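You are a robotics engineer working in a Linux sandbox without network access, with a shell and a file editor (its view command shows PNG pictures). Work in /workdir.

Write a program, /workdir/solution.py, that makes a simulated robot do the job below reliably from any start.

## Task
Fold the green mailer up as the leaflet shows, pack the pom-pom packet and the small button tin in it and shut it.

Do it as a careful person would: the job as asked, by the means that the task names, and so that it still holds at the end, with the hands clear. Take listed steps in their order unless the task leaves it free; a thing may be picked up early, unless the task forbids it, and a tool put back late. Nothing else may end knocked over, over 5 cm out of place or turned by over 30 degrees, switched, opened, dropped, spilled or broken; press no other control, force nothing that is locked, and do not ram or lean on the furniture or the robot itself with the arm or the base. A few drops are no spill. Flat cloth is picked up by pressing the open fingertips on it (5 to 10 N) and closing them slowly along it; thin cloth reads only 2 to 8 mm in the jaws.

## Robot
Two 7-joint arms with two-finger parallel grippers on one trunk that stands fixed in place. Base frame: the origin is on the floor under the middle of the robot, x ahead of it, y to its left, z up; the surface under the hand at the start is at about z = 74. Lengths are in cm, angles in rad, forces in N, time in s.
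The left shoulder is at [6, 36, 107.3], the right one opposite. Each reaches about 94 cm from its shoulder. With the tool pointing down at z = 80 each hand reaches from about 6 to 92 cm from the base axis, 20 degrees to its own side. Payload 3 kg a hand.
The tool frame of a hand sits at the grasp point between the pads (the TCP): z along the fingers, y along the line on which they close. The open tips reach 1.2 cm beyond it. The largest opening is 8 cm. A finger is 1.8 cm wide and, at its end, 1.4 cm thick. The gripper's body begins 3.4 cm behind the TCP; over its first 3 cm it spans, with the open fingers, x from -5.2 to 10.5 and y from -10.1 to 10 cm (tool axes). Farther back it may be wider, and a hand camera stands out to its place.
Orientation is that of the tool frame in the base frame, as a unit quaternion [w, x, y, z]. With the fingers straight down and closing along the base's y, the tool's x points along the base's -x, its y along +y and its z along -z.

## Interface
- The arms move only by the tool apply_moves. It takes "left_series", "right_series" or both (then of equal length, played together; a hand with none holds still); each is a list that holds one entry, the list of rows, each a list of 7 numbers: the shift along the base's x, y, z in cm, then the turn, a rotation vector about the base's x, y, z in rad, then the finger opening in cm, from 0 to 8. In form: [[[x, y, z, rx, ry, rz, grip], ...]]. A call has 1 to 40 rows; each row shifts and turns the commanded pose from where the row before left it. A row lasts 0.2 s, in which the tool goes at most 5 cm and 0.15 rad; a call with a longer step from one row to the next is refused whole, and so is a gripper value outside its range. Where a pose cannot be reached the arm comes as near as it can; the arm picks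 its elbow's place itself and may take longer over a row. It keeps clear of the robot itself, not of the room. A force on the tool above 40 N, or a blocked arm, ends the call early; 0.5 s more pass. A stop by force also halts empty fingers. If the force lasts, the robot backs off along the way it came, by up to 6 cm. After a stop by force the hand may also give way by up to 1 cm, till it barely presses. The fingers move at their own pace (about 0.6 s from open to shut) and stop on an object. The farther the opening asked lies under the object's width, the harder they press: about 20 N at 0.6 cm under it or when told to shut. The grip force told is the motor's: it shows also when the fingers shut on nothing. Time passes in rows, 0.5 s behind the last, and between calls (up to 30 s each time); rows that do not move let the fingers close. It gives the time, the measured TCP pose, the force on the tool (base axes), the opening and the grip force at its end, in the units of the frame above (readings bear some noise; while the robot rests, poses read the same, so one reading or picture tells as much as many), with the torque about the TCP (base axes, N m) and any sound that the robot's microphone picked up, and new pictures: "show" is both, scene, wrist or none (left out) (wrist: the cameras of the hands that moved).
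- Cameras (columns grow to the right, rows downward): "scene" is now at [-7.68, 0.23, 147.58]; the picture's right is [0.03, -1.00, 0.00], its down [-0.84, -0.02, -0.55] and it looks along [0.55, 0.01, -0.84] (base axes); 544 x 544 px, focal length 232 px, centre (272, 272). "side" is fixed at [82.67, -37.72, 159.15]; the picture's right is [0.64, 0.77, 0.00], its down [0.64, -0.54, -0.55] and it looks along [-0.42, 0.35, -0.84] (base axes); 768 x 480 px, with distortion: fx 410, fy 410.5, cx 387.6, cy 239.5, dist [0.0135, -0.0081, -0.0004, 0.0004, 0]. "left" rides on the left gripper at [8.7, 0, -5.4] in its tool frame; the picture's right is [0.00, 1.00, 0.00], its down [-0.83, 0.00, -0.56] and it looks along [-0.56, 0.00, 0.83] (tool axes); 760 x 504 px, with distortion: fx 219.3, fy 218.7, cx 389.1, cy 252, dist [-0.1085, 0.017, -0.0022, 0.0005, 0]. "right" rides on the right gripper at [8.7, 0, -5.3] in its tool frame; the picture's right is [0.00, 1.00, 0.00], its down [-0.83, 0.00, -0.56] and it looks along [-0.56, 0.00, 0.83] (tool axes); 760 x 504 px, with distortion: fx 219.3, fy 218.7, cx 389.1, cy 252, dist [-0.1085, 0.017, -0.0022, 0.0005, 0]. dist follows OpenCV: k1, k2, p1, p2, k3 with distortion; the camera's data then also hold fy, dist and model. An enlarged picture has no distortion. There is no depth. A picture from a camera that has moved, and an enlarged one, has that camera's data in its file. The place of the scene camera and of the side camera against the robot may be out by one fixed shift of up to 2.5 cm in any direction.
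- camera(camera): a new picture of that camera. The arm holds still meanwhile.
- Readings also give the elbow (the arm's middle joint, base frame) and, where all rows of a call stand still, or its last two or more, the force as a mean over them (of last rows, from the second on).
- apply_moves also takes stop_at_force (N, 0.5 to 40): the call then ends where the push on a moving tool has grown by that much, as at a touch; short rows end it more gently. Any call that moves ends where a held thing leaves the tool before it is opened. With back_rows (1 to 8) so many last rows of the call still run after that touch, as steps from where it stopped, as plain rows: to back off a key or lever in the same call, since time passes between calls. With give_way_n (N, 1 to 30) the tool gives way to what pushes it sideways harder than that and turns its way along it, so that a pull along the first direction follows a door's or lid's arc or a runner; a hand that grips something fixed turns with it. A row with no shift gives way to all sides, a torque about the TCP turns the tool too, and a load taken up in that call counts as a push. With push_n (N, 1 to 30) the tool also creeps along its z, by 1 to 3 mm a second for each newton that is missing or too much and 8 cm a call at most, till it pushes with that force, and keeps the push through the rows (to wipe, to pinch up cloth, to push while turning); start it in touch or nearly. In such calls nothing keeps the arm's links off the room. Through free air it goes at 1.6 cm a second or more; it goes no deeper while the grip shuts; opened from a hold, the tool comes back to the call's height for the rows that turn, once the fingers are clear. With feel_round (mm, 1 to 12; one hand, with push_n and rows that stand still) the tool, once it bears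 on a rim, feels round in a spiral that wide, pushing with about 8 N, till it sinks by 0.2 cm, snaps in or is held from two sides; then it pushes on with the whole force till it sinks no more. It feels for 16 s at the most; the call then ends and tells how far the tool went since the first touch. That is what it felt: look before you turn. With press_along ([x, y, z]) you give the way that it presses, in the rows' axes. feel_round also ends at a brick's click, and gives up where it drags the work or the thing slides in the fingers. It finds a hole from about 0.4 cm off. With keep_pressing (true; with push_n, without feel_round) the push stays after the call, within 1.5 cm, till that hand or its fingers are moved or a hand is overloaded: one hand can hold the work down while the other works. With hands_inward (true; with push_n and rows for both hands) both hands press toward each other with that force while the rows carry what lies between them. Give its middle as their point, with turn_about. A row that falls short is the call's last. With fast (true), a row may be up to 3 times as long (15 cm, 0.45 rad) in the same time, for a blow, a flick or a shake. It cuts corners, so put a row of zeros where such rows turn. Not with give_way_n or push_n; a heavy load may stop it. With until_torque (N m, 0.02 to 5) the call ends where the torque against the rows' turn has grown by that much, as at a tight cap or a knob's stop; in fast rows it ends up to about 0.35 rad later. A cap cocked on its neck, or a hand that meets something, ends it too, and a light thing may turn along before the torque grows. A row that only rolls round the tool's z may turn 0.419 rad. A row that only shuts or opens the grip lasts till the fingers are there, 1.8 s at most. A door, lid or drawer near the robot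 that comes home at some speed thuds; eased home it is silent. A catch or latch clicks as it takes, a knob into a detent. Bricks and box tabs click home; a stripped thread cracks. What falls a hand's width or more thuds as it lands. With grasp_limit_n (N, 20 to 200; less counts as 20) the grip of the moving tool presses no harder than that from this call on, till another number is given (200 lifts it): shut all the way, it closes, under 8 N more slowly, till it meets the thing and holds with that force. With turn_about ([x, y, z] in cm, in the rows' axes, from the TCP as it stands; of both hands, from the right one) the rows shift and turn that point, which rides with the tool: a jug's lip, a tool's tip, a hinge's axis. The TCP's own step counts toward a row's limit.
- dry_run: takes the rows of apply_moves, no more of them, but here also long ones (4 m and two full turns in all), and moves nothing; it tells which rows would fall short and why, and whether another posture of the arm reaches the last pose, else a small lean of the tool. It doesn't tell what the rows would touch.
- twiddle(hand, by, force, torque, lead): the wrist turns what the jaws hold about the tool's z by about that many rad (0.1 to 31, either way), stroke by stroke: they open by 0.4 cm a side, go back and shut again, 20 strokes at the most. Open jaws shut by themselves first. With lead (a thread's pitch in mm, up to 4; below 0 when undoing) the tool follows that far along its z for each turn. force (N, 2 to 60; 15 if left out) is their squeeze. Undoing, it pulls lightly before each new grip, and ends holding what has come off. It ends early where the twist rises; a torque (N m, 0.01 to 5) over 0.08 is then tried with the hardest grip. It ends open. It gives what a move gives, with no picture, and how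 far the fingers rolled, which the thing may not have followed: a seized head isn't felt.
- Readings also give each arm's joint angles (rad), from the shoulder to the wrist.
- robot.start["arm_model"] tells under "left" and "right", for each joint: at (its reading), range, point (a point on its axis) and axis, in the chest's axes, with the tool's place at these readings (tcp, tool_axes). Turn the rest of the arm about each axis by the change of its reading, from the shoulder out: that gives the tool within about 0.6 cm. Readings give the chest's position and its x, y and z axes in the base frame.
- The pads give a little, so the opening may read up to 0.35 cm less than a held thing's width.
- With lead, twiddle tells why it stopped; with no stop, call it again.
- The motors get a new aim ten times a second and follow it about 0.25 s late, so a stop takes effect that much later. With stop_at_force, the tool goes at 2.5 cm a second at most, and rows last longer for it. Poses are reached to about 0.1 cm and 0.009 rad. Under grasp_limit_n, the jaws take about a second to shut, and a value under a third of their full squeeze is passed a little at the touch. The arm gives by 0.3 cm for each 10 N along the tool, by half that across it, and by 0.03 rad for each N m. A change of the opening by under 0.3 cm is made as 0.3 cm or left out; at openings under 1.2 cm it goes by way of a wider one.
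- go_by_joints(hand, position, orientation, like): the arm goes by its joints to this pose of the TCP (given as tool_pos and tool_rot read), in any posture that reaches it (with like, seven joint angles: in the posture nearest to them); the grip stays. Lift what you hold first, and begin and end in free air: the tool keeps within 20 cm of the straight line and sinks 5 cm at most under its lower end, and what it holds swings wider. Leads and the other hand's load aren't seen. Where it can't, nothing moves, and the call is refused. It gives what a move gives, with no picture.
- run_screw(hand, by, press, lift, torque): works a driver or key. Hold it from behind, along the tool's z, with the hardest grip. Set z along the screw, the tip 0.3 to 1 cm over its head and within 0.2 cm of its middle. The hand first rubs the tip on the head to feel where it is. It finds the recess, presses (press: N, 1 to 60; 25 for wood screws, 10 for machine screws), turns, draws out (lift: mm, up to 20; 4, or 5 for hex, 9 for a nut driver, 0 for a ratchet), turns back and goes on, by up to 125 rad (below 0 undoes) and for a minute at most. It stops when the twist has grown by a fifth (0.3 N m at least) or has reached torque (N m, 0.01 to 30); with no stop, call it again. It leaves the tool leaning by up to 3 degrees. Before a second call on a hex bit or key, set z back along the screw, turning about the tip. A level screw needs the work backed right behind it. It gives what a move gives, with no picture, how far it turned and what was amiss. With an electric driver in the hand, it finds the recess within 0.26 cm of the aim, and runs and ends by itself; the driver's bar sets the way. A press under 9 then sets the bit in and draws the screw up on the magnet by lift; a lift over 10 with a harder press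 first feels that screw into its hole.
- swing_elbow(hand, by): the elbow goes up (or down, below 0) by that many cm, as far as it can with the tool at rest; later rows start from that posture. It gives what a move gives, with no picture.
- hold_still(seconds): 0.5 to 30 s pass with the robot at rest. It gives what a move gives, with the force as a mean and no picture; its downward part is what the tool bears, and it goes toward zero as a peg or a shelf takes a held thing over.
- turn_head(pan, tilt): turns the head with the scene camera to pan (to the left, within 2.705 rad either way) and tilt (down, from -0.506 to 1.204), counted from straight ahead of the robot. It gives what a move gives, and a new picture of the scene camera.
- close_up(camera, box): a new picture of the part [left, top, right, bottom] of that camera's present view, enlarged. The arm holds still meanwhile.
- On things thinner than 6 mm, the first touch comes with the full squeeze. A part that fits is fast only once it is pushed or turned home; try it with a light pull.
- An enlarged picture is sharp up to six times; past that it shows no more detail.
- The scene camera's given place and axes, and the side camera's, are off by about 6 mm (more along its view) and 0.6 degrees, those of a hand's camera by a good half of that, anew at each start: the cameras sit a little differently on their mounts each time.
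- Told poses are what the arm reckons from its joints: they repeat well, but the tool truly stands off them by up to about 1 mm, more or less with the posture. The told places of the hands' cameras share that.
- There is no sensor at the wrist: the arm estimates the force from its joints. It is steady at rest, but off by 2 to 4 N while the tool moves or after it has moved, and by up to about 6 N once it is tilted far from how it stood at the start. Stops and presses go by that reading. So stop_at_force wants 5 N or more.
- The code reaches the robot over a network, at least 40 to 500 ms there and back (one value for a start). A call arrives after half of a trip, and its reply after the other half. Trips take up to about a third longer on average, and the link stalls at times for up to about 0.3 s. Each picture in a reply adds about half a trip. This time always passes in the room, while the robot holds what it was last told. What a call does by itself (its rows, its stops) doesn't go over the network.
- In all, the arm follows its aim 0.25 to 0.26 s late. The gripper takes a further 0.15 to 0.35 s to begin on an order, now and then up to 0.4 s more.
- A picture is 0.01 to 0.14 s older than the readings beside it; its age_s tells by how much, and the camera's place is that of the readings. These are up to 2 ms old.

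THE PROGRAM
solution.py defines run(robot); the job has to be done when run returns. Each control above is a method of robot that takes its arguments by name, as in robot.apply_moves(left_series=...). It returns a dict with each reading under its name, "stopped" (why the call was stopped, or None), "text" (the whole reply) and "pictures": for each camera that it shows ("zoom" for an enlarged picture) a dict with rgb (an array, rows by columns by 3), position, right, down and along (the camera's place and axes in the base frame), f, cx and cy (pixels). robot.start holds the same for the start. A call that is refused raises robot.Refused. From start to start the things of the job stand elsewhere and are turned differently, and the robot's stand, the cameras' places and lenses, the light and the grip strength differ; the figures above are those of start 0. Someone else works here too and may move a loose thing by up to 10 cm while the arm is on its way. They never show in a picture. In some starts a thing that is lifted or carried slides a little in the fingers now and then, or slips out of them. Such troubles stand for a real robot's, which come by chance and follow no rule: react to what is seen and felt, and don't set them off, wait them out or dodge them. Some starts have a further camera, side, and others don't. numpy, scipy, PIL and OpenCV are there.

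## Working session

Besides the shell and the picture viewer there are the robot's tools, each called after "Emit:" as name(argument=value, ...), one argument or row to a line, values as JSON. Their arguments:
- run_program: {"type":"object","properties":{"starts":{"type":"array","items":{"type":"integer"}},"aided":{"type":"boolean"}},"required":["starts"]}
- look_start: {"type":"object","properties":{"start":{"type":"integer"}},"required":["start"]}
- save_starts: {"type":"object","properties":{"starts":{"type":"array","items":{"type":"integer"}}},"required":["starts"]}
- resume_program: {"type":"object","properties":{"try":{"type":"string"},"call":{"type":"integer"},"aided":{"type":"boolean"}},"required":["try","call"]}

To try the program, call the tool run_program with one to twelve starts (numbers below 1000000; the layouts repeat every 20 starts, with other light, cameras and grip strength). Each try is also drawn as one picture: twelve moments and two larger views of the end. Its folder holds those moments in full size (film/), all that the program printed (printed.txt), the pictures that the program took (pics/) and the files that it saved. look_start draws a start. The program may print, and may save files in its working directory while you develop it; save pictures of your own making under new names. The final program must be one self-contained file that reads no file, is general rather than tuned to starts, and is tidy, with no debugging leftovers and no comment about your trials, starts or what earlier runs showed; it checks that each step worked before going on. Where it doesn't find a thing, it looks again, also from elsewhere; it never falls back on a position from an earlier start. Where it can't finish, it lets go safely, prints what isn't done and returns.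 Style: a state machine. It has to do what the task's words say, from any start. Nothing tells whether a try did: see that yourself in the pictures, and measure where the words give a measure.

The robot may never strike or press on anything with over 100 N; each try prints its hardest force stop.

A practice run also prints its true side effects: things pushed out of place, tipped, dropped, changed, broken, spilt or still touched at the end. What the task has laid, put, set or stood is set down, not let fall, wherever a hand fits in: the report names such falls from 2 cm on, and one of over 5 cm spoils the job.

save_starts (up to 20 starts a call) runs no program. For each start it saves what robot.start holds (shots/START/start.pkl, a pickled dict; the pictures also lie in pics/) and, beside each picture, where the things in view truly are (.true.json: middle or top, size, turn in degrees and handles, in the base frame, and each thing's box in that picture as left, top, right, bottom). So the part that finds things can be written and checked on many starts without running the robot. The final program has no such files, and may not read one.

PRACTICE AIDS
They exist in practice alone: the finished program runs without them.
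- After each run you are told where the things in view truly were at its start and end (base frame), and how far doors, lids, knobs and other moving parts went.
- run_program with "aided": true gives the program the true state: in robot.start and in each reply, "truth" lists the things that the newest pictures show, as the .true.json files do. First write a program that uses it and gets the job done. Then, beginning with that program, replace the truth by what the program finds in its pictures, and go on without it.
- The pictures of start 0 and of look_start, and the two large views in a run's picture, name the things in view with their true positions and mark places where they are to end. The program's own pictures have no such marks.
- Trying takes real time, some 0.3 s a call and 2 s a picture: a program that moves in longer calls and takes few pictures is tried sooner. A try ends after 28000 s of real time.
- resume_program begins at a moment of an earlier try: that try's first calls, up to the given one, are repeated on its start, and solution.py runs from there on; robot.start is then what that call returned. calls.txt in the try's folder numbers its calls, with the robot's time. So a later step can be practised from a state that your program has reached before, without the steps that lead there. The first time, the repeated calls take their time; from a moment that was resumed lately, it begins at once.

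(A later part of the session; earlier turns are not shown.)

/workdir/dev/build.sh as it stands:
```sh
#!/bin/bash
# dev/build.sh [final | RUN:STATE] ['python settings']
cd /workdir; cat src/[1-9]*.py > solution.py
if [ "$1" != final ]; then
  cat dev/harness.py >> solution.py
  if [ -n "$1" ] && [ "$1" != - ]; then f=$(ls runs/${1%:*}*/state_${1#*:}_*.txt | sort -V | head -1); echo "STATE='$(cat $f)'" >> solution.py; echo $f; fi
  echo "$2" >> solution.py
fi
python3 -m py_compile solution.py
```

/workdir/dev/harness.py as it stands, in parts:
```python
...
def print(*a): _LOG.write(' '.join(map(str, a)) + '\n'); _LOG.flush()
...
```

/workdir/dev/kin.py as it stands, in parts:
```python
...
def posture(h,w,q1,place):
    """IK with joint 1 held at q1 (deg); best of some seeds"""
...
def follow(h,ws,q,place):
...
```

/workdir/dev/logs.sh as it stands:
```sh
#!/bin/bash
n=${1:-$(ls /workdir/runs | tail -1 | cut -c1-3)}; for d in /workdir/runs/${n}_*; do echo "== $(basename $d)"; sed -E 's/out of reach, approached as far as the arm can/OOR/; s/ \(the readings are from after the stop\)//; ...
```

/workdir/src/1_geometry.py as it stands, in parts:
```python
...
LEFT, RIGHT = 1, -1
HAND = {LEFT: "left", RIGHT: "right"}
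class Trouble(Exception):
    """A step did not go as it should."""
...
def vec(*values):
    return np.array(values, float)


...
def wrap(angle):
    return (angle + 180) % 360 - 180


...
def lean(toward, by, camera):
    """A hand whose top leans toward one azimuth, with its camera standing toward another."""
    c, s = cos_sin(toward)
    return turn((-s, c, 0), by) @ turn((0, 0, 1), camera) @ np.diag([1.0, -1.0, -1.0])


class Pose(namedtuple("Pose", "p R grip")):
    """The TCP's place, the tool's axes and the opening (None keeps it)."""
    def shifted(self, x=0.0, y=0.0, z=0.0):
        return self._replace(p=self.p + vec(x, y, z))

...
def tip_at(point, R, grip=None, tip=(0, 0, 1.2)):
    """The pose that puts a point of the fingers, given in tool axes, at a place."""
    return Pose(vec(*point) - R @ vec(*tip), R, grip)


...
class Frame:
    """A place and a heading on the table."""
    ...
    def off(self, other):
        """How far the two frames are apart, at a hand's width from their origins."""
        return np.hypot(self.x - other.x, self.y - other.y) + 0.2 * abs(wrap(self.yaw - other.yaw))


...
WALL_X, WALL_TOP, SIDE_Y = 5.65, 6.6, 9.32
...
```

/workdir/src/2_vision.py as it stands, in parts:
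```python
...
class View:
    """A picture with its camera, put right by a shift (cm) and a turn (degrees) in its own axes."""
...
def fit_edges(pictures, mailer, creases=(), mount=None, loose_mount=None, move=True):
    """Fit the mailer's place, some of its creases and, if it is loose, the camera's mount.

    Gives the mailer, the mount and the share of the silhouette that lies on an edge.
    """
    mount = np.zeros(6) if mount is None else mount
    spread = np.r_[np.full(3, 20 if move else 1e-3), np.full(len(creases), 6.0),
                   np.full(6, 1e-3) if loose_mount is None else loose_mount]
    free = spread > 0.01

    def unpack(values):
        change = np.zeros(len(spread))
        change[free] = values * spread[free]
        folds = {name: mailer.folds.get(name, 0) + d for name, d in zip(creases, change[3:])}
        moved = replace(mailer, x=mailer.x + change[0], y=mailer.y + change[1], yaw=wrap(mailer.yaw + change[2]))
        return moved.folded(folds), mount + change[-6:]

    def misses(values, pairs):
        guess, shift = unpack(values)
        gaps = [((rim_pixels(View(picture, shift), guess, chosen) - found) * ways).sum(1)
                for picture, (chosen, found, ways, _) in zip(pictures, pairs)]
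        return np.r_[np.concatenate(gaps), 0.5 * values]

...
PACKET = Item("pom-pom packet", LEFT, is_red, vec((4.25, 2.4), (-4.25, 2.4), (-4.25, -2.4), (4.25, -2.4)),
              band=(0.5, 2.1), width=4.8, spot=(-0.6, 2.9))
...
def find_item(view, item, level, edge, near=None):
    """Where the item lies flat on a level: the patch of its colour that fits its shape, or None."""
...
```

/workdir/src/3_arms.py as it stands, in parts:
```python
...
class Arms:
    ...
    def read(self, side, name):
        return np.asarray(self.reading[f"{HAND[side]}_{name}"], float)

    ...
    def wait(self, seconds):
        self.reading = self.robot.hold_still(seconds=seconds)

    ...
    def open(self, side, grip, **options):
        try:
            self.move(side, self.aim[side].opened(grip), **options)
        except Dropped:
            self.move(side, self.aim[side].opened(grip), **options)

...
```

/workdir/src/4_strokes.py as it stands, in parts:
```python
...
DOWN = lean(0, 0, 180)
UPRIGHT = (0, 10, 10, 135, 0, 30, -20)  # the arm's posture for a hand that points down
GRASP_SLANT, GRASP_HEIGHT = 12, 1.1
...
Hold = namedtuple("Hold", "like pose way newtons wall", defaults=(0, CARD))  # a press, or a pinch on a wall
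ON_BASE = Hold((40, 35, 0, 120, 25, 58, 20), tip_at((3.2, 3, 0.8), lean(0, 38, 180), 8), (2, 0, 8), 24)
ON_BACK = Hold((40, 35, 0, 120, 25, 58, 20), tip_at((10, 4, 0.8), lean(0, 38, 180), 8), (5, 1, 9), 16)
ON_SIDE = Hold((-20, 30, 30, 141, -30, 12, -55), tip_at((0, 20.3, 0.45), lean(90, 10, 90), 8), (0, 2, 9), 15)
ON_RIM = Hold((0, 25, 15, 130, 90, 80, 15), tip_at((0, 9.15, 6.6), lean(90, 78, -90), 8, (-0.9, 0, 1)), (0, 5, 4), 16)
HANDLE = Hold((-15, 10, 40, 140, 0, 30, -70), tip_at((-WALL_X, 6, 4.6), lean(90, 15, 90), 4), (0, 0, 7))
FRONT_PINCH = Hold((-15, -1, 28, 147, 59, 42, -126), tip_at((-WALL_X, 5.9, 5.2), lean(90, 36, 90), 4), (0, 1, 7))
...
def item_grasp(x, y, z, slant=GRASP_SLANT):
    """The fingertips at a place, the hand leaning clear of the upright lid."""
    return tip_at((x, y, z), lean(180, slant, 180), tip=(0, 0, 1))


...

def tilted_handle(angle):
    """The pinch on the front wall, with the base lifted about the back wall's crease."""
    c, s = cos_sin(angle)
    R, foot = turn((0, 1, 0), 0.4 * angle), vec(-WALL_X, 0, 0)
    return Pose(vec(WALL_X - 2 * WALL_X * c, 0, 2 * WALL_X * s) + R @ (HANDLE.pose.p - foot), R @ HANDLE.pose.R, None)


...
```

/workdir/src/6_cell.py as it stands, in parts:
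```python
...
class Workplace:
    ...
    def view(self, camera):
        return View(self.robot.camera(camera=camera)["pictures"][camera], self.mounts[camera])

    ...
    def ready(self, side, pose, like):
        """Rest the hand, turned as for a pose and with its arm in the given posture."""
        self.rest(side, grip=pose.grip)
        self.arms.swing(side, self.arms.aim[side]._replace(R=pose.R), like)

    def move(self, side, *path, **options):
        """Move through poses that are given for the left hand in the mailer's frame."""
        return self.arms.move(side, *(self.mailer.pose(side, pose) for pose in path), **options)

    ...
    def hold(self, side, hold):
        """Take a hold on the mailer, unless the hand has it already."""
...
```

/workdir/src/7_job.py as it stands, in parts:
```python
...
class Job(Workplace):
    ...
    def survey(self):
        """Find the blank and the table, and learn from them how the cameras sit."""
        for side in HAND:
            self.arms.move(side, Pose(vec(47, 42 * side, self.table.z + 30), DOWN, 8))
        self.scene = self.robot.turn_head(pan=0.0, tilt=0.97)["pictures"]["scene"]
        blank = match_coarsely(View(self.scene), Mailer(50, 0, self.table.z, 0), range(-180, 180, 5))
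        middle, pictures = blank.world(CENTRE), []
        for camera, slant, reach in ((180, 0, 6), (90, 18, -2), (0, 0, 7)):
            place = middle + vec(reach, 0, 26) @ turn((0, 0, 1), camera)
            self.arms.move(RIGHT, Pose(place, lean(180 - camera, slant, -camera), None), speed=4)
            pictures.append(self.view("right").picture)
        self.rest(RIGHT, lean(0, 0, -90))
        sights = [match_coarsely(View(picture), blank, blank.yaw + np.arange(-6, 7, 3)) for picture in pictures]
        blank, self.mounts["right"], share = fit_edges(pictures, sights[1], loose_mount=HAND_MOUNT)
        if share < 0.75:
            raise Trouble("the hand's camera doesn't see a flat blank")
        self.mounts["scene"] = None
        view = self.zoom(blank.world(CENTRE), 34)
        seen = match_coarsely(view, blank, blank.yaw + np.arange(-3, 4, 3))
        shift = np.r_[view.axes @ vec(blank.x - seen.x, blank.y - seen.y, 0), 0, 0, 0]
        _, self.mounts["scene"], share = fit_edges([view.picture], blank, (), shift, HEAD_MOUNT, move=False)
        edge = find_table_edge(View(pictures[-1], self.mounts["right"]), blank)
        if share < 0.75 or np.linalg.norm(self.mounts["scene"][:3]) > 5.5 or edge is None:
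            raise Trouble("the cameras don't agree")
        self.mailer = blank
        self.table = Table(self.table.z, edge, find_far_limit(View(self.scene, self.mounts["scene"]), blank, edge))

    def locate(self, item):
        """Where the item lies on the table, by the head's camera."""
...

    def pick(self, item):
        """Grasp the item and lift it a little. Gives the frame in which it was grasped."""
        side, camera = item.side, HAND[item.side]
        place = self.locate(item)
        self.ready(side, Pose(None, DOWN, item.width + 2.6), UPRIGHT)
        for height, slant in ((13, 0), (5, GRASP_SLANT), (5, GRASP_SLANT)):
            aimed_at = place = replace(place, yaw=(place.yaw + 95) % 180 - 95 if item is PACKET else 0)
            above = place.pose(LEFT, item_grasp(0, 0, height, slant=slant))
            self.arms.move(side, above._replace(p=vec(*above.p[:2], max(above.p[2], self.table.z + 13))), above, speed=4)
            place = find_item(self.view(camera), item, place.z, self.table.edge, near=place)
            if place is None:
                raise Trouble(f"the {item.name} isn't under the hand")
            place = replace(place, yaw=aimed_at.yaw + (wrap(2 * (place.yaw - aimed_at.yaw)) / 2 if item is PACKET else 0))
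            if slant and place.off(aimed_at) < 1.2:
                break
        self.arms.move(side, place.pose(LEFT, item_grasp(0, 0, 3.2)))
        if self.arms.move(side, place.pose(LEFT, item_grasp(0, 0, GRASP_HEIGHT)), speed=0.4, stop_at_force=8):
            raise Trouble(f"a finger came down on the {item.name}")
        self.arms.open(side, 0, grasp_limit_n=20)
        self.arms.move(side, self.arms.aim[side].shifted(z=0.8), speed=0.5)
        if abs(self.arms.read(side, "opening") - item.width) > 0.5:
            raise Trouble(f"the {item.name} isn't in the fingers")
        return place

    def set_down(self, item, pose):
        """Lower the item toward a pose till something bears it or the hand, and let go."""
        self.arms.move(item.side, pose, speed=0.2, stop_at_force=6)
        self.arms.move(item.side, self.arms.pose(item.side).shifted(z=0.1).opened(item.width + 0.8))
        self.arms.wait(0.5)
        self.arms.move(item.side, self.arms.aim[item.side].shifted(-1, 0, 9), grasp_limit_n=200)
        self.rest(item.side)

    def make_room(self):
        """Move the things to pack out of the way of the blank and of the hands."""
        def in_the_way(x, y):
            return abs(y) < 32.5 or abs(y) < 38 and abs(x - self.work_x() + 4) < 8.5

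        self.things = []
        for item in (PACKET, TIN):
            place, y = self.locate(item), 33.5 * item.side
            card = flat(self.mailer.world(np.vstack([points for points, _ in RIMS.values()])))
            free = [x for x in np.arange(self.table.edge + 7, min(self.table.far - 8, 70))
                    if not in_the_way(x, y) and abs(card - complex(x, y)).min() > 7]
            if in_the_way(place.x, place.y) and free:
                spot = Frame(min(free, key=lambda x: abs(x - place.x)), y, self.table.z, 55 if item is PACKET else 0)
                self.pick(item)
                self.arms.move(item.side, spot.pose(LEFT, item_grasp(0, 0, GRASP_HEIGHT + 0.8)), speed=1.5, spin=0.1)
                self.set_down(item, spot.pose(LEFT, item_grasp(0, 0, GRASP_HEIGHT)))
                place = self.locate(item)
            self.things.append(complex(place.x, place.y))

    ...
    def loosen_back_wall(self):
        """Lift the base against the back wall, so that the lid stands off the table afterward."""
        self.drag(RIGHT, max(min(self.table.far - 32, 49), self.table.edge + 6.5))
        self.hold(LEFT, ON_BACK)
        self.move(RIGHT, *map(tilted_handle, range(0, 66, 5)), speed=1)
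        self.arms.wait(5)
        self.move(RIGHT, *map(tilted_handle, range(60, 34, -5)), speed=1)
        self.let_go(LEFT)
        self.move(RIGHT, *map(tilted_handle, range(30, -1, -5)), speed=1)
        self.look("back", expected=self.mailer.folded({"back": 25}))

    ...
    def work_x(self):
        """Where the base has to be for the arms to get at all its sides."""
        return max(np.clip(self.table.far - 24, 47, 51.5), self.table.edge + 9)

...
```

```bash
cd /workdir; dev/logs.sh 052; dev/logs.sh 051; ls runs | tail -5; ls runs/052*; nproc
```

```text
== 052_start24
0 [0] find the mailer t=21 F3 m24r4 (62.1,2.3,142.9) err(-0.0,0.0,-1.1)  Table(z=74.0, edge=42.89, far=91.39)
1 [11] make room for the blank t=70 F4 m15r4 (62.1,2.3,142.9) err(-0.0,0.0,-1.1)  
    #50 look (62.1,2.3,142.9) err(-0.0,0.0,-1.1) q0.99
    #63 look (55.9,8.5,120.6) err(0.2,0.1,-1.4) q0.99
    #64 look (55.9,8.6,120.6) err(0.2,0.2,-1.4) q0.99
    #78 look (55.0,2.8,96.4) err(0.0,0.2,-1.6) q0.99
    #79 look (55.0,2.8,96.4) err(0.0,0.2,-1.6) q0.99
    #91 look (50.5,-3.2,62.2) err(-0.2,0.3,-0.8) q0.99
    #92 look (50.5,-3.2,62.2) err(-0.2,0.3,-0.8) q0.98
    #104 look (48.5,-4.3,51.6) err(-0.2,0.4,-1.4) q0.99
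    #105 look (48.5,-4.3,51.6) err(-0.2,0.4,-1.4) q0.99
    #116 look (54.3,-5.4,20.5) err(-0.3,0.2,-1.5) q0.99
    #117 look (54.3,-5.4,20.5) err(-0.3,0.2,-1.5) q0.99
    #131 look (52.0,2.8,2.1) err(-0.1,0.3,-0.9) q1.00
    #132 look (52.0,2.8,2.1) err(-0.1,0.3,-0.9) q0.99
2 [49] square the blank to the ta t=228 F3 m15r4 (52.0,2.8,2.1) err(-0.1,0.3,-0.9)  
3 [132] make room for the hands t=228 F0 m999 (52.0,2.8,2.1) err(-0.1,0.3,-0.9)  
    #138 look (52.0,2.8,2.1) err(-0.1,0.3,-0.9) q0.89
    #159 look (52.1,2.8,2.4) err(0.0,0.3,-1.6) q1.00
4 [134] raise the front wall t=286 F25 m8r4 (52.1,2.8,2.4) err(0.0,0.3,-1.6) front=83 Lfe=-4 Rfe=-4 
    #163 look (52.1,2.8,2.4) err(0.0,0.3,-1.6) q0.78
    #168 look (49.2,-0.1,-0.7) err(-0.1,0.3,-1.7) q0.71
    #172 look (49.2,-0.1,-0.7) err(-0.1,0.3,-1.7) q0.71
  #180 NOTE right hand OOR: row 22 (row 22: the arm would meet the other arm; short by 0.4 cm and 0.01 rad)
  !! Trouble the right hand can't reach loosen_back_wall:1208 move:971 move:513 move_both:509
5 [159] loosen the back wall t=320 F16 m8r4 (49.2,-0.1,-0.7) err(-1.9,0.3,-1.7) tilt47 lid=4 back=44 front=64 Rfe=-4 
== 051_start15
  #1 NOTE left joints allow a turn about the tool's z of: [4.36, -2.96]
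  #2 NOTE right joints allow a turn about the tool's z of: [2.26, -4.36]
  #4 NOTE right joints allow a turn about the tool's z of: [1.39, -4.18]
  #6 NOTE right joints allow a turn about the tool's z of: [2.79, -3.31]
  #8 NOTE right joints allow a turn about the tool's z of: [4.71, -1.57]
  #10 NOTE right joints allow a turn about the tool's z of: [4.18, -2.26]
0 [0] find the mailer t=18 F2 m24r4 (47.9,-4.9,18.9) err(-0.1,0.1,-0.1)  Table(z=74.0, edge=32.99, far=80.49)
1 [11] make room t=18 F0 m999 (47.9,-4.9,18.9) err(-0.1,0.1,-0.1)  
    #14 look (47.8,-4.9,18.8) err(-0.2,0.1,-0.2) q1.00
  #15 NOTE right joints allow a turn about the tool's z of: [4.18, -2.26]
  #17 NOTE right joints allow a turn about the tool's z of: [4.18, -2.96]
  #18 NOTE right joints allow a turn about the tool's z of: [4.18, -2.96]
  #20 NOTE right joints allow a turn about the tool's z of: [4.18, -2.96]
  #21 NOTE right joints allow a turn about the tool's z of: [4.18, -2.96]
  #22 NOTE right joints allow a turn about the tool's z of: [4.18, -2.96]
  #23 NOTE right joints allow a turn about the tool's z of: [4.18, -2.96]
  #24 NOTE right joints allow a turn about the tool's z of: [4.18, -2.96]
  #25 NOTE right joints allow a turn about the tool's z of: [4.18, -2.96]
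  #26 NOTE right joints allow a turn about the tool's z of: [4.36, -2.09]
    #27 look (44.2,-3.6,2.5) err(-0.2,0.1,-0.5) q1.00
    #28 look (44.2,-3.6,2.5) err(-0.2,0.1,-0.5) q1.00
  #29 NOTE right joints allow a turn about the tool's z of: [4.36, -2.09]
  #31 NOTE right joints allow a turn about the tool's z of: [3.49, -3.31]
  #32 NOTE right joints allow a turn about the tool's z of: [3.49, -3.31]
  #34 NOTE right joints allow a turn about the tool's z of: [3.49, -3.31]
  #35 NOTE right joints allow a turn about the tool's z of: [3.49, -3.31]
  #36 NOTE right joints allow a turn about the tool's z of: [3.49, -3.31]
  #37 NOTE right joints allow a turn about the tool's z of: [3.49, -3.31]
  #38 NOTE right joints allow a turn about the tool's z of: [3.84, -2.61]
    #39 look (41.6,-2.1,0.4) err(-0.2,0.2,-0.6) q1.00
    #40 look (41.6,-2.2,0.4) err(-0.2,0.1,-0.6) q1.00
2 [13] square the blank to the ta t=64 F3 m24r4 (41.6,-2.2,0.4) err(-0.2,0.1,-0.6)  
  #41 NOTE left joints allow a turn about the tool's z of: [4.01, -2.61]
  #43 NOTE left joints allow a turn about the tool's z of: [4.18, -1.92]
    #44 look (41.6,-2.1,0.4) err(-0.2,0.2,-0.6) q0.84
  #45 NOTE left joints allow a turn about the tool's z of: [4.88, -1.92]
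  #46 NOTE left joints allow a turn about the tool's z of: [4.88, -1.92]
  #48 NOTE left joints allow a turn about the tool's z of: [4.88, -1.92]
  #49 NOTE left joints allow a turn about the tool's z of: [4.88, -1.92]
  #50 NOTE left joints allow a turn about the tool's z of: [4.88, -1.92]
  #51 NOTE left joints allow a turn about the tool's z of: [4.88, -2.09]
  #52 NOTE right joints allow a turn about the tool's z of: [3.84, -2.61]
  #54 NOTE right joints allow a turn about the tool's z of: [2.61, -3.14]
  #55 NOTE right joints allow a turn about the tool's z of: [1.22, -1.04]
  #56 NOTE right joints allow a turn about the tool's z of: [2.79, -3.14]
  #57 NOTE right joints allow a turn about the tool's z of: [2.96, -2.96]
  #59 NOTE right joints allow a turn about the tool's z of: [2.79, -2.79]
  #60 NOTE right joints allow a turn about the tool's z of: [5.93, -1.57]
  #61 NOTE left joints allow a turn about the tool's z of: [4.88, -1.92]
  #62 NOTE left joints allow a turn about the tool's z of: [4.88, -1.92]
  #63 NOTE left joints allow a turn about the tool's z of: [3.66, -1.92]
    #64 look (41.7,-2.2,0.8) err(-0.1,0.1,-0.2) q1.00 front~149
3 [40] raise the front wall t=117 F25 m9r4 (41.7,-2.2,0.8) err(-0.1,0.1,-0.2)  
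050_start24
050_start32
050_start37
051_start15
052_start24
calls.txt
film
film.png
log.txt
pics
printed.txt
snaps.pkl
solution.py
state_0_0.txt
state_1_11.txt
state_2_49.txt
state_3_132.txt
state_4_134.txt
state_5_159.txt
2
```

```bash
cd /workdir; python3 - <<'E'
import re
p='src/2_vision.py'; s=open(p).read()
s=s.replace("""    free = spread > 0.01
""","""    free = spread > 0.01
    belief = np.r_[np.full(3 + len(creases), 0.5), np.full(6, 4.0)][free]
""").replace("0.5 * values]","belief * values]").replace("\n\n\n\n\n# ---","\n\n\n# ---")
open(p,'w').write(s)
p='src/4_strokes.py'; s=open(p).read()
s=s.replace("ON_BACK = Hold((40, 35, 0, 120, 25, 58, 20), tip_at((10, 4, 0.8), lean(0, 38, 180), 8), (5, 1, 9), 16)","ON_BACK = Hold((-10, 50, 35, 108, 10, 50, 42), tip_at((10, 7, 0.8), lean(40, 38, 210), 0), (5, 1, 9), 16)")
s=s.replace("tip_at((-WALL_X, 6, 4.6), lean(90, 15, 90), 4)","tip_at((-WALL_X, 7, 4.6), lean(90, 15, 90), 4)")
open(p,'w').write(s)
E
cat > /tmp/a.py <<'E'
import kin, model as mo, glob, numpy as np
exec(''.join(open(f).read() for f in sorted(glob.glob('/workdir/src/[1-5]*.py'))))
F0=Frame(0,0,0,0)
def W(p,side=1): q=F0.pose(side,p); return (q.p,q.R,q.grip or 0)
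for name,pose in [('y7 l15',tip_at((-WALL_X,7,4.6),lean(90,15,90),4)),('y7 l0',tip_at((-WALL_X,7,4.6),lean(90,0,90),4)),('y3 l0',tip_at((-WALL_X,3,4.6),lean(90,0,90),4)),('y3 l-15',tip_at((-WALL_X,3,4.6),lean(90,-15,90),4)),('y3 l0 cam-90',tip_at((-WALL_X,3,4.6),lean(90,0,-90),4)),('y-3 l0',tip_at((-WALL_X,-3,4.6),lean(90,0,90),4))]:
  for y in (4,0,-4):
    o=[]
    for q1 in (-30,-15,0,15):
        ws=[W(pose.shifted(z=10)),W(pose),W(pose.shifted(19,-y))]
        q=kin.posture('left',W(pose.shifted(16,28-7-y,19)),q1,(30.5,y))
        if q is None: o.append('none'); continue
        Q,m=kin.follow('left',[W(pose.shifted(16,28-7-y,19))]+ws,q,(30.5,y)); o.append(str(m))
    print(name,y,*o)
E
dev/py /tmp/a.py | cat
```

```text
y7 l15 4 (1, 4, 0.0) (0, 4, 0.0) (0, 4, 1.3) (0, 4, 2.9)
y7 l15 0 (4, 4, 0.0) (3, 4, 0.0) (2, 4, 0.0) (0, 4, 0.0)
y7 l15 -4 (7, 4, 0.0) (6, 4, 0.0) (4, 4, 0.0) (3, 4, 0.0)
y7 l0 4 (6, 4, 0.0) (3, 4, 0.0) (3, 4, 0.0) (2, 4, 0.0)
y7 l0 0 (9, 4, 0.0) (7, 4, 0.0) (6, 4, 0.0) (6, 4, 0.0)
y7 l0 -4 (11, 4, 0.0) (10, 4, 0.0) (9, 4, 0.0) (8, 4, 0.0)
y3 l0 4 (11, 4, 0.0) (8, 4, 0.0) (8, 4, 0.0) (7, 4, 0.0)
y3 l0 0 (13, 4, 0.0) (12, 4, 0.0) (11, 4, 0.0) (10, 4, 0.0)
y3 l0 -4 (15, 4, 0.0) (14, 4, 0.0) (13, 4, 0.0) (12, 4, 0.0)
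y3 l-15 4 (16, 4, 0.0) (15, 4, 0.0) (15, 4, 0.0) (15, 4, 0.0)
y3 l-15 0 (18, 4, 0.0) (18, 4, 0.0) (17, 4, 0.0) (17, 4, 0.0)
y3 l-15 -4 (20, 4, 0.0) (19, 4, 0.0) (19, 4, 0.0) (19, 4, 0.0)
y3 l0 cam-90 4 (11, 4, 0.0) (0, 7, 0.0) (0, 7, 0.1) (0, 7, 0.1)
y3 l0 cam-90 0 (7, 7, 0.0) (0, 7, 0.0) (0, 7, 0.1) (0, 7, 0.2)
y3 l0 cam-90 -4 (3, 7, 0.0) (0, 7, 0.0) (0, 7, 0.1) (0, 7, 0.2)
y-3 l0 4 (18, 4, 0.0) (16, 4, 0.0) (15, 4, 0.0) (15, 4, 0.0)
y-3 l0 0 (20, 4, 0.0) (19, 4, 0.0) (18, 4, 0.0) (17, 4, 0.0)
y-3 l0 -4 (21, 4, 0.0) (20, 4, 0.0) (19, 4, 0.0) (19, 4, 0.0)
```

```bash
cd /workdir; python3 - <<'E'
p='src/4_strokes.py'; s=open(p).read()
s=s.replace("HANDLE = Hold((-15, 10, 40, 140, 0, 30, -70), tip_at((-WALL_X, 7, 4.6), lean(90, 15, 90), 4), (0, 0, 7))",
"HANDLE = Hold((-15, 10, 40, 140, 0, 30, -70), tip_at((-WALL_X, 3, 4.6), lean(90, 0, 90), 4), (0, 0, 7))\nLEVER = HANDLE._replace(pose=tip_at((-WALL_X, 7, 4.6), lean(90, 15, 90), 4))")
s=s.replace("R @ (HANDLE.pose.p - foot), R @ HANDLE.pose.R","R @ (LEVER.pose.p - foot), R @ LEVER.pose.R").replace("tilted_handle","lever_pose")
open(p,'w').write(s)
p='src/7_job.py'; s=open(p).read()
s=s.replace("tilted_handle","lever_pose").replace("        self.hold(LEFT, ON_BACK)\n","        self.hold(RIGHT, LEVER)\n        self.hold(LEFT, ON_BACK)\n")
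s=s.replace("""            pictures.append(self.view("right").picture)""","""            pictures.append(self.view("right").picture)""")
open(p,'w').write(s)
p='src/6_cell.py'; s=open(p).read()
s=s.replace("""        return View(self.robot.camera(camera=camera)""","""        self.arms.wait(0.5)
        return View(self.robot.camera(camera=camera)""")
open(p,'w').write(s)
E
dev/build.sh - 'LOOKS=True'
```

```text
(no output)
```

Emit:
run_program(
  starts=[32],
  aided=true,
)

```text
start 32: the program ran to its end; ended at 34 s after 23 calls; force stops 0; side effects: none; picture: runs/053_start32/film.png
truly, at the start (base frame, cm): green mailer middle [35.2, 4.0, 74.1], turned -106.0 degrees; pom-pom packet middle [42.8, 40.3, 74.9], turned -169.0 degrees; green mailer inside top [35.6, 3.9, 74.3], turned -106.0 degrees; small button tin middle [31.2, -28.9, 74.9], turned -120.0 degrees; end board middle [45.5, 55.3, 79.1], turned -90.0 degrees; green mailer tuck flap middle [60.0, -2.9, 74.1], turned to -0.0 degrees (shut 90.0, open 0.0); green mailer right lid wing middle [49.2, -10.8, 74.1], turned to 0.0 degrees (shut 90.0, open 0.0); green mailer left inner wall middle [40.5, 22.7, 74.1], turned to 0.0 degrees (shut 90.0, open 0.0); green mailer left wall top middle [39.5, 19.4, 74.1], turned to 0.0 degrees (shut 90.0, open 0.0); green mailer lid middle [52.0, -0.7, 74.1], turned to -0.0 degrees (shut 90.0, open 0.0); green mailer left outer wall middle [38.6, 16.1, 74.1], turned to -0.0 degrees (shut 90.0, open 0.0); green mailer left back ear middle [46.7, 12.7, 74.1], turned to 0.0 degrees (shut 90.0, open 0.0); locking pin middle [51.3, 63.7, 76.6], turned -90.0 degrees; mailer leaflet middle [79.6, 10.0, 87.3], turned -85.0 degrees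; green mailer right back ear middle [40.5, -9.4, 74.1], turned to 0.0 degrees (shut 90.0, open 0.0); rod rest middle [45.5, 62.5, 75.5], turned -90.0 degrees
truly, at the end (base frame, cm): green mailer middle [35.2, 4.0, 74.1], turned -106.0 degrees; pom-pom packet middle [42.8, 40.3, 74.9], turned -169.0 degrees; green mailer inside top [35.6, 3.9, 74.3], turned -106.0 degrees; small button tin middle [31.2, -28.9, 74.9], turned -120.0 degrees; green mailer right inner wall middle [30.0, -14.7, 74.1], turned to 0.0 degrees (shut 90.0, open 0.0); green mailer right wall top middle [30.9, -11.4, 74.1], turned to 0.0 degrees (shut 90.0, open 0.0); green mailer right outer wall middle [31.8, -8.0, 74.1], turned to -0.0 degrees (shut 90.0, open 0.0); green mailer right back ear middle [40.5, -9.4, 74.1], turned to 0.0 degrees (shut 90.0, open 0.0); end board middle [45.5, 55.3, 79.1], turned -90.0 degrees; green mailer right front ear middle [23.8, -4.7, 74.1], turned to -0.0 degrees (shut 90.0, open 0.0); green mailer right lid wing middle [49.2, -10.8, 74.1], turned to 0.0 degrees (shut 90.0, open 0.0); locking pin middle [51.3, 63.7, 76.6], turned -90.0 degrees; holder rod middle [45.3, 65.2, 77.1], turned 89.0 degrees; green mailer back wall middle [43.7, 1.6, 74.1], turned to -0.0 degrees (shut 90.0, open 0.0); rod rest middle [45.5, 62.5, 75.5], turned -90.0 degrees; holder rod middle [40.1, 65.2, 77.1], turned 89.0 degrees
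truly, parts that move: green mailer tuck flap turns from 90 (shut) to 0 (open) degrees: -0 at the start, -0 to -0 on the way, -0 at the end; green mailer right lid wing turns from 90 (shut) to 0 (open) degrees: 0 at the start, 0 to 0 on the way, 0 at the end; green mailer left inner wall turns from 90 (shut) to 0 (open) degrees: 0 at the start, 0 to 0 on the way, 0 at the end; green mailer left wall top turns from 90 (shut) to 0 (open) degrees: 0 at the start, 0 to 0 on the way, 0 at the end; green mailer lid turns from 90 (shut) to 0 (open) degrees: -0 at the start, -0 to -0 on the way, -0 at the end; green mailer left outer wall turns from 90 (shut) to 0 (open) degrees: -0 at the start, -0 to -0 on the way, -0 at the end; green mailer left back ear turns from 90 (shut) to 0 (open) degrees: 0 at the start, 0 to 0 on the way, 0 at the end; green mailer right back ear turns from 90 (shut) to 0 (open) degrees: 0 at the start, 0 to 0 on the way, 0 at the end
```

```bash
cd /workdir; dev/logs.sh
```

```text
== 053_start32
0 [0] find the mailer t=22 F3 m23r4 (35.4,4.1,-15.9) err(0.2,0.1,0.1)  Table(z=74.0, edge=23.09, far=70.09)
  #23 NOTE right hand OOR: row 1 (row 1: joint 4 at its end (1 is at the shoulder); short by 0.5 cm and 0.10 rad)
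  !! Trouble the right hand can't reach make_room:1147 pick:1110 move:512 move_both:508
1 [14] make room for the blank t=34 F2 m0r4 (35.4,4.1,-15.9) err(0.2,0.1,0.1)  
```

```bash
cd /workdir; python3 - <<'E'
import json,glob
for i in range(20):
    T={}
    for f in glob.glob(f'shots/{i}/pics/*.true.json'):
        for t in json.load(open(f))['things']: T[t['name']]=t
    g=lambda n:(T[n].get('centre') or T[n].get('top'))[:2]+[T[n]['yaw']] if n in T else None
    print(i,g('green mailer'),g('pom-pom packet'),g('small button tin'),g('end board'),g('mailer leaflet'),[n for n in T if not n.startswith(('green','pom','small b','end b','mailer l','rod','holder','lock'))])
E
```

```text
0 [44.3, -0.1, -133.0] [39.4, 29.7, -112.0] [53.0, -28.9, 17.0] [50.5, 50.3, -90.0] None []
1 [39.3, 3.2, -61.0] [45.2, 46.1, -170.0] [37.2, -24.9, 80.0] None None []
2 [49.3, 6.8, -38.0] [41.4, 33.7, 85.0] [42.7, -17.1, -135.0] None None []
3 [49.6, 15.6, -44.0] [50.7, 44.8, 9.0] [55.6, -27.8, 137.0] [50.5, 60.3, -90.0] None []
4 [62.1, 2.3, 54.0] [64.1, 29.1, -32.0] [64.0, -24.5, -9.0] [65.5, 50.3, -90.0] None []
5 [50.7, 2.2, -99.0] [71.7, 39.3, -65.0] [50.3, -29.6, 24.0] [60.5, 55.3, -90.0] None []
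6 [51.9, -11.8, -9.0] [61.2, 23.8, 44.0] [44.7, -28.2, -164.0] None None []
7 [49.4, 13.0, -161.0] [46.5, 32.6, 130.0] [39.8, -18.2, -161.0] None [84.3, 5.6, -98.0] []
8 [52.5, 4.2, -27.0] [54.8, 38.3, -125.0] [45.7, -21.4, 88.0] None None []
9 [48.4, -9.8, -79.0] [52.4, 18.7, -60.0] [42.3, -33.6, -32.0] None None []
10 [47.2, 4.4, 148.0] [38.6, 41.7, -117.0] [56.1, -21.8, 111.0] [50.5, 55.3, -90.0] None []
11 [48.3, 3.5, -98.0] [54.3, 44.6, 39.0] [53.1, -24.8, -66.0] None None []
12 [35.2, 4.0, -106.0] [42.8, 40.3, -169.0] [31.2, -28.9, -120.0] [45.5, 55.3, -90.0] [79.6, 10.0, -85.0] []
13 [41.0, 3.8, -109.0] [35.8, 29.3, 108.0] [37.2, -32.4, -41.0] [45.5, 55.3, -90.0] None []
14 [41.5, 1.4, -90.0] [45.9, 38.7, 144.0] [38.8, -35.1, -34.0] [45.5, 55.3, -90.0] None []
15 [48.0, -5.0, -71.0] [48.7, 37.9, 66.0] [53.1, -38.1, -72.0] [55.5, 50.3, -90.0] None []
16 [53.7, -4.0, -144.0] [56.2, 21.6, -4.0] [46.4, -27.8, -144.0] [60.5, 55.3, -90.0] None []
17 [45.9, -4.6, -89.0] [43.1, 25.4, 20.0] [46.8, -37.0, -46.0] [50.5, 45.3, -90.0] [86.0, 0.5, -91.0] []
18 [49.8, 8.2, -87.0] [60.0, 35.6, -105.0] [48.8, -37.9, 73.0] [55.5, 55.3, -90.0] None []
19 [63.3, 7.1, 125.0] [65.0, 31.4, -134.0] [57.2, -29.2, 42.0] [60.5, 45.3, -90.0] [94.6, -11.3, -94.0] []
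```

```bash
cd /workdir; cat > /tmp/a.py <<'E'
import kin, model as mo, glob, numpy as np
exec(''.join(open(f).read() for f in sorted(glob.glob('/workdir/src/[1-5]*.py'))))
def W(q): return (q.p,q.R,q.grip or 0)
for x,y,yaw in ((31,29,0),(29,33,0),(37,25,0),(37,32,0),(40,33,0),(43,33,0),(35.8,29.3,-72),(39.4,29.7,68),(38.6,41.7,63),(40,33.5,55),(72,39,-65)):
    o=[]
    for slant in (12,0,-12,-20):
        F=Frame(x,y,0,yaw); r=Pose(vec(47,28,24),DOWN,8); q=kin.posture('left',W(r),0,(0,0))
        oo=[]
        for h in (13,5,1.1):
            Q,m=kin.follow('left',[W(r),W(F.pose(1,item_grasp(0,0,13,slant))),W(F.pose(1,item_grasp(0,0,h,slant)))],q,(0,0)); oo.append(int(174-np.degrees(Q[-1][3])))
        o.append(f'{slant}:{oo}{m}')
    print(x,y,yaw,*o)
E
dev/py /tmp/a.py | cat
```

```text
31 29 0 12:[0, 4, 14](0, 4, 19.3) 0:[0, 0, 0](0, 4, 8.6) -12:[1, 2, 4](1, 4, 0.0) -20:[6, 7, 9](6, 4, 0.0)
29 33 0 12:[0, 0, 5](0, 2, 41.1) 0:[0, 0, 0](0, 4, 15.9) -12:[0, 0, 0](0, 4, 4.5) -20:[2, 2, 4](1, 4, 0.0)
37 25 0 12:[0, 1, 5](0, 4, 2.5) 0:[5, 6, 9](5, 4, 0.0) -12:[13, 13, 15](12, 4, 0.0) -20:[18, 19, 20](18, 4, 0.0)
37 32 0 12:[0, 0, 2](0, 4, 6.7) 0:[2, 3, 6](2, 4, 0.0) -12:[10, 11, 13](10, 4, 0.0) -20:[16, 16, 18](16, 4, 0.0)
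40 33 0 12:[0, 3, 7](0, 4, 0.4) 0:[7, 8, 11](7, 4, 0.0) -12:[15, 16, 17](15, 4, 0.0) -20:[21, 22, 23](21, 4, 0.0)
43 33 0 12:[4, 17, 18](4, 4, 0.0) 0:[12, 13, 15](12, 4, 0.0) -12:[21, 21, 23](20, 4, 0.0) -20:[27, 27, 28](24, 4, 0.0)
35.8 29.3 -72 12:[0, 9, 15](0, 4, 2.6) 0:[0, 2, 5](0, 4, 0.0) -12:[5, 8, 12](5, 4, 0.0) -20:[9, 12, 15](9, 4, 0.0)
39.4 29.7 68 12:[5, 12, 12](0, 7, 6.6) 0:[7, 8, 12](7, 4, 0.0) -12:[10, 12, 15](10, 4, 0.0) -20:[12, 15, 18](12, 4, 0.0)
38.6 41.7 63 12:[1, 12, 15](0, 7, 6.4) 0:[5, 6, 9](5, 4, 0.0) -12:[11, 12, 15](11, 4, 0.0) -20:[15, 16, 19](15, 4, 0.0)
40 33.5 55 12:[3, 13, 19](0, 7, 10.4) 0:[7, 8, 11](7, 4, 0.0) -12:[12, 13, 16](12, 4, 0.0) -20:[16, 17, 20](16, 4, 0.0)
72 39 -65 12:[68, 69, 71](24, 4, 0.0) 0:[72, 73, 75](24, 4, 0.0) -12:[78, 79, 80](24, 4, 0.0) -20:[82, 83, 85](24, 4, 0.0)
```

```bash
cd /workdir; sed -i "s/q=kin.posture('left',W(r),0,(0,0))/q=kin.ARM['left'].ik(r.p+vec(0,0,74),r.R,np.radians(UPRIGHT))[0]/" /tmp/a.py; echo "print(kin.deg(q))" >> /tmp/a.py; dev/py /tmp/a.py | cat
```

```text
31 29 0 12:[0, 4, 14](0, 4, 20.5) 0:[0, 0, 0](0, 4, 8.7) -12:[1, 2, 4](0, 4, 0.0) -20:[6, 7, 9](6, 4, 0.0)
29 33 0 12:[0, 0, 5](0, 2, 41.1) 0:[0, 0, 0](0, 4, 16.2) -12:[0, 0, 0](0, 4, 4.5) -20:[2, 2, 4](1, 4, 0.0)
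37 25 0 12:[0, 1, 5](0, 4, 2.5) 0:[5, 6, 9](5, 4, 0.0) -12:[13, 13, 15](12, 4, 0.0) -20:[18, 19, 20](18, 4, 0.0)
37 32 0 12:[0, 0, 2](0, 4, 6.8) 0:[2, 3, 6](2, 4, 0.0) -12:[10, 11, 12](10, 4, 0.0) -20:[16, 16, 18](16, 4, 0.0)
40 33 0 12:[0, 3, 7](0, 4, 0.4) 0:[7, 8, 11](7, 4, 0.0) -12:[15, 16, 17](15, 4, 0.0) -20:[21, 22, 23](21, 4, 0.0)
43 33 0 12:[4, 15, 17](4, 4, 0.0) 0:[12, 13, 15](12, 4, 0.0) -12:[21, 21, 23](20, 4, 0.0) -20:[27, 27, 28](24, 4, 0.0)
35.8 29.3 -72 12:[0, 9, 14](0, 4, 2.7) 0:[0, 2, 5](0, 4, 0.0) -12:[5, 8, 12](5, 4, 0.0) -20:[9, 12, 15](9, 4, 0.0)
39.4 29.7 68 12:[6, 12, 12](0, 7, 6.4) 0:[7, 8, 12](7, 4, 0.0) -12:[10, 12, 15](10, 4, 0.0) -20:[12, 15, 18](12, 4, 0.0)
38.6 41.7 63 12:[1, 12, 15](0, 7, 6.6) 0:[5, 6, 9](5, 4, 0.0) -12:[11, 12, 15](11, 4, 0.0) -20:[15, 16, 19](15, 4, 0.0)
40 33.5 55 12:[3, 13, 19](0, 7, 10.7) 0:[7, 8, 11](7, 4, 0.0) -12:[12, 13, 16](12, 4, 0.0) -20:[16, 17, 20](16, 4, 0.0)
72 39 -65 12:[68, 69, 71](24, 4, 0.0) 0:[72, 73, 75](24, 4, 0.0) -12:[78, 79, 80](24, 4, 0.0) -20:[82, 83, 85](24, 4, 0.0)
[1,-15,10,150,4,45,8]
```

```bash
cd /workdir; python3 - <<'E'
p='src/7_job.py'; s=open(p).read()
a=s.index("    def pick(self, item):"); b=s.index("    def set_down(")
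s=s[:a]+'''    def pick(self, item, slant):
        """Grasp the item with the hand leaning toward the robot by an angle, and lift it a little."""
        side, place = item.side, self.locate(item)
        place = replace(place, yaw=(place.yaw + 95) % 180 - 95 if item is PACKET else 0)
        self.ready(side, Pose(None, DOWN, item.width + 2.6), UPRIGHT)
        for height in (13, 5, 5, 5):
            aimed_at = place
            self.arms.move(side, *(place.pose(LEFT, item_grasp(0, 0, z, slant)) for z in (13, height)), speed=4)
            place = find_item(self.view(HAND[side]), item, place.z, self.table.edge, near=place)
            if place is None:
                raise Trouble(f"the {item.name} isn't under the hand")
            place = replace(place, yaw=aimed_at.yaw + (wrap(2 * (place.yaw - aimed_at.yaw)) / 2 if item is PACKET else 0))
            if height < 13 and place.off(aimed_at) < 1.2:
                break
        self.arms.move(side, place.pose(LEFT, item_grasp(0, 0, 3.2, slant)))
        if self.arms.move(side, place.pose(LEFT, item_grasp(0, 0, GRASP_HEIGHT, slant)), speed=0.4, stop_at_force=8):
            raise Trouble(f"a finger came down on the {item.name}")
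        self.arms.open(side, 0, grasp_limit_n=20)
        self.arms.move(side, self.arms.aim[side].shifted(z=0.8), speed=0.5)
        if abs(self.arms.read(side, "opening") - item.width) > 0.5:
            raise Trouble(f"the {item.name} isn't in the fingers")

'''+s[b:]
s=s.replace("return abs(y) < 32.5 or abs(y) < 38 and abs(x - self.work_x() + 4) < 8.5","return abs(y) < 32.5 or x < (self.work_x() + 4.5 if abs(y) < 38 else 47)")
s=s.replace("""                self.pick(item)
                self.arms.move(item.side, spot.pose(LEFT, item_grasp(0, 0, GRASP_HEIGHT + 0.8)), speed=1.5, spin=0.1)
                self.set_down(item, spot.pose(LEFT, item_grasp(0, 0, GRASP_HEIGHT)))
""","""                self.pick(item, -18)
                put = spot.pose(LEFT, item_grasp(0, 0, GRASP_HEIGHT, -18))
                self.arms.move(item.side, put.shifted(z=0.8), speed=1.5, spin=0.1)
                self.set_down(item, put)
""").replace("        self.pick(item)\n        x, y","        self.pick(item, GRASP_SLANT)\n        x, y")
open(p,'w').write(s)
E
dev/build.sh - 'LOOKS=True'
```

```text
(no output)
```

Emit:
run_program(
  starts=[32],
  aided=true,
)

```text
start 32: the program ran to its end; ended at 193 s after 123 calls; force stops 0; side effects: none; picture: runs/054_start32/film.png
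truly, at the start (base frame, cm): green mailer middle [35.2, 4.0, 74.1], turned -106.0 degrees; pom-pom packet middle [42.8, 40.3, 74.9], turned -169.0 degrees; green mailer inside top [35.6, 3.9, 74.3], turned -106.0 degrees; small button tin middle [31.2, -28.9, 74.9], turned -120.0 degrees; end board middle [45.5, 55.3, 79.1], turned -90.0 degrees; green mailer tuck flap middle [60.0, -2.9, 74.1], turned to -0.0 degrees (shut 90.0, open 0.0); green mailer right lid wing middle [49.2, -10.8, 74.1], turned to 0.0 degrees (shut 90.0, open 0.0); green mailer left inner wall middle [40.5, 22.7, 74.1], turned to 0.0 degrees (shut 90.0, open 0.0); green mailer left wall top middle [39.5, 19.4, 74.1], turned to 0.0 degrees (shut 90.0, open 0.0); green mailer lid middle [52.0, -0.7, 74.1], turned to -0.0 degrees (shut 90.0, open 0.0); green mailer left outer wall middle [38.6, 16.1, 74.1], turned to -0.0 degrees (shut 90.0, open 0.0); green mailer left back ear middle [46.7, 12.7, 74.1], turned to 0.0 degrees (shut 90.0, open 0.0); locking pin middle [51.3, 63.7, 76.6], turned -90.0 degrees; mailer leaflet middle [79.6, 10.0, 87.3], turned -85.0 degrees; green mailer right back ear middle [40.5, -9.4, 74.1], turned to 0.0 degrees (shut 90.0, open 0.0); rod rest middle [45.5, 62.5, 75.5], turned -90.0 degrees
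truly, at the end (base frame, cm): green mailer middle [32.1, 2.5, 74.2], turned -90.0 degrees; pom-pom packet middle [51.8, 33.3, 74.9], turned -125.0 degrees; green mailer inside top [32.5, 2.5, 74.3], turned -90.0 degrees; small button tin middle [51.9, -33.4, 74.9], turned -119.0 degrees; green mailer front wall middle [26.1, 2.5, 77.2], turned to 83.1 degrees (shut 90.0, open 0.0); green mailer right front ear middle [26.1, -9.0, 77.1], turned to -0.7 degrees (shut 90.0, open 0.0); green mailer left front ear middle [26.1, 14.0, 77.1], turned to -0.7 degrees (shut 90.0, open 0.0); green mailer right outer wall middle [32.1, -10.0, 74.2], turned to 0.1 degrees (shut 90.0, open 0.0); green mailer right wall top middle [32.1, -13.4, 74.2], turned to -0.0 degrees (shut 90.0, open 0.0); green mailer back wall middle [40.9, 2.5, 74.2], turned to 0.0 degrees (shut 90.0, open 0.0); green mailer left outer wall middle [32.1, 15.0, 74.2], turned to 0.1 degrees (shut 90.0, open 0.0); green mailer right back ear middle [40.8, -9.0, 74.2], turned to 0.0 degrees (shut 90.0, open 0.0); green mailer right inner wall middle [32.1, -16.9, 74.2], turned to -0.0 degrees (shut 90.0, open 0.0); green mailer left wall top middle [32.1, 18.5, 74.2], turned to -0.0 degrees (shut 90.0, open 0.0); green mailer left back ear middle [40.8, 14.0, 74.2], turned to 0.1 degrees (shut 90.0, open 0.0); green mailer left inner wall middle [32.1, 22.0, 74.2], turned to 0.0 degrees (shut 90.0, open 0.0)
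truly, parts that move: green mailer tuck flap turns from 90 (shut) to 0 (open) degrees: -0 at the start, -0 to -0 on the way, -0 at the end; green mailer right lid wing turns from 90 (shut) to 0 (open) degrees: 0 at the start, 0 to 0 on the way, 0 at the end; green mailer left inner wall turns from 90 (shut) to 0 (open) degrees: 0 at the start, 0 to 0 on the way, 0 at the end; green mailer left wall top turns from 90 (shut) to 0 (open) degrees: 0 at the start, 0 to 0 on the way, -0 at the end; green mailer lid turns from 90 (shut) to 0 (open) degrees: -0 at the start, -0 to -0 on the way, -0 at the end; green mailer left outer wall turns from 90 (shut) to 0 (open) degrees: -0 at the start, -0 to 0.7 on the way, 0.1 at the end; green mailer left back ear turns from 90 (shut) to 0 (open) degrees: 0 at the start, 0 to 0.1 on the way, 0.1 at the end; green mailer right back ear turns from 90 (shut) to 0 (open) degrees: 0 at the start, 0 to 0 on the way, 0 at the end
```

```bash
cd /workdir; dev/logs.sh
```

```text
== 054_start32
0 [0] find the mailer t=22 F3 m24r4 (35.4,4.1,-16.0) err(0.2,0.1,0.0)  Table(z=74.0, edge=23.09, far=70.09)
1 [14] make room for the blank t=77 F4 m5r4 (35.4,4.1,-16.0) err(0.2,0.1,0.0)  
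    #57 look (35.4,4.1,-16.0) err(0.2,0.1,0.0) q0.99
    #69 look (32.1,2.6,-0.8) err(0.1,0.1,-0.8) q1.00
    #70 look (32.1,2.6,-0.8) err(0.1,0.1,-0.8) q1.00
2 [56] square the blank to the ta t=100 F4 m15l4 (32.1,2.6,-0.8) err(0.1,0.1,-0.8)  
3 [70] make room for the hands t=126 F2 m24l4 (32.1,2.6,-0.8) err(0.1,0.1,-0.8)  
    #96 look (32.1,2.6,-0.8) err(0.1,0.1,-0.8) q0.80
    #117 look (32.3,2.6,-0.3) err(0.2,0.1,-0.3) q1.00
4 [92] raise the front wall t=185 F26 m9r4 (32.3,2.6,-0.3) err(0.2,0.1,-0.3) front=83 
    #123 look (32.3,2.6,-0.3) err(0.2,0.1,-0.3) q0.00
  !! Trouble the mailer isn't seen as it should look drag:1029 hold:996 _look2:1334 look:957
5 [117] loosen the back wall t=192 F1 m9r4 (32.3,2.6,-0.3) err(0.2,0.1,-0.3) front=83 
```

```bash
cd /workdir; ls runs/054*/pics | tail -12; python3 dev/sheet.py - 'pics/*zoom.png' 3 500 -5,-4,-3,-2,-1 || cat dev/sheet.py
```

```text
111_zoom.json
111_zoom.png
116_zoom.json
116_zoom.png
142_zoom.json
142_zoom.png
146_zoom.json
146_zoom.png
148_zoom.json
148_zoom.png
149_zoom.json
149_zoom.png
import sys,cv2,glob,numpy as np,os
# sheet.py [run] pattern cols width [idx...]
runs=sorted(glob.glob('/workdir/runs/*'))
run=runs[-1] if sys.argv[1]=='-' else [r for r in runs if os.path.basename(r).startswith(sys.argv[1])][0]
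f=sorted(glob.glob(f'{run}/{sys.argv[2]}')); cols=int(sys.argv[3]); W=int(sys.argv[4])
if len(sys.argv)>5: f=[f[int(i)] for i in sys.argv[5:]]
I=[]
for x in f:
    a=cv2.imread(x); a=cv2.resize(a,(W,int(a.shape[0]*W/a.shape[1])),interpolation=cv2.INTER_AREA if W<a.shape[1] else cv2.INTER_CUBIC)
    cv2.putText(a,os.path.basename(x)[:-4],(4,16),0,0.5,(0,0,255),2); I.append(a)
rows=[]
for i in range(0,len(I),cols):
    r=I[i:i+cols]; H=max(a.shape[0] for a in r)
    r=[np.pad(a,((0,H-a.shape[0]),(0,0),(0,0))) for a in r]+[np.zeros((H,W,3),np.uint8)]*(cols-len(r))
    rows.append(np.hstack(r))
cv2.imwrite('/tmp/s.png',np.vstack(rows)); print(run,len(f))Traceback (most recent call last):
  File "/workdir/dev/sheet.py", line 6, in <module>
    if len(sys.argv)>5: f=[f[int(i)] for i in sys.argv[5:]]
                             ~~~^^^
ValueError: invalid literal for int() with base 10: '-5,-4,-3,-2,-1'
```

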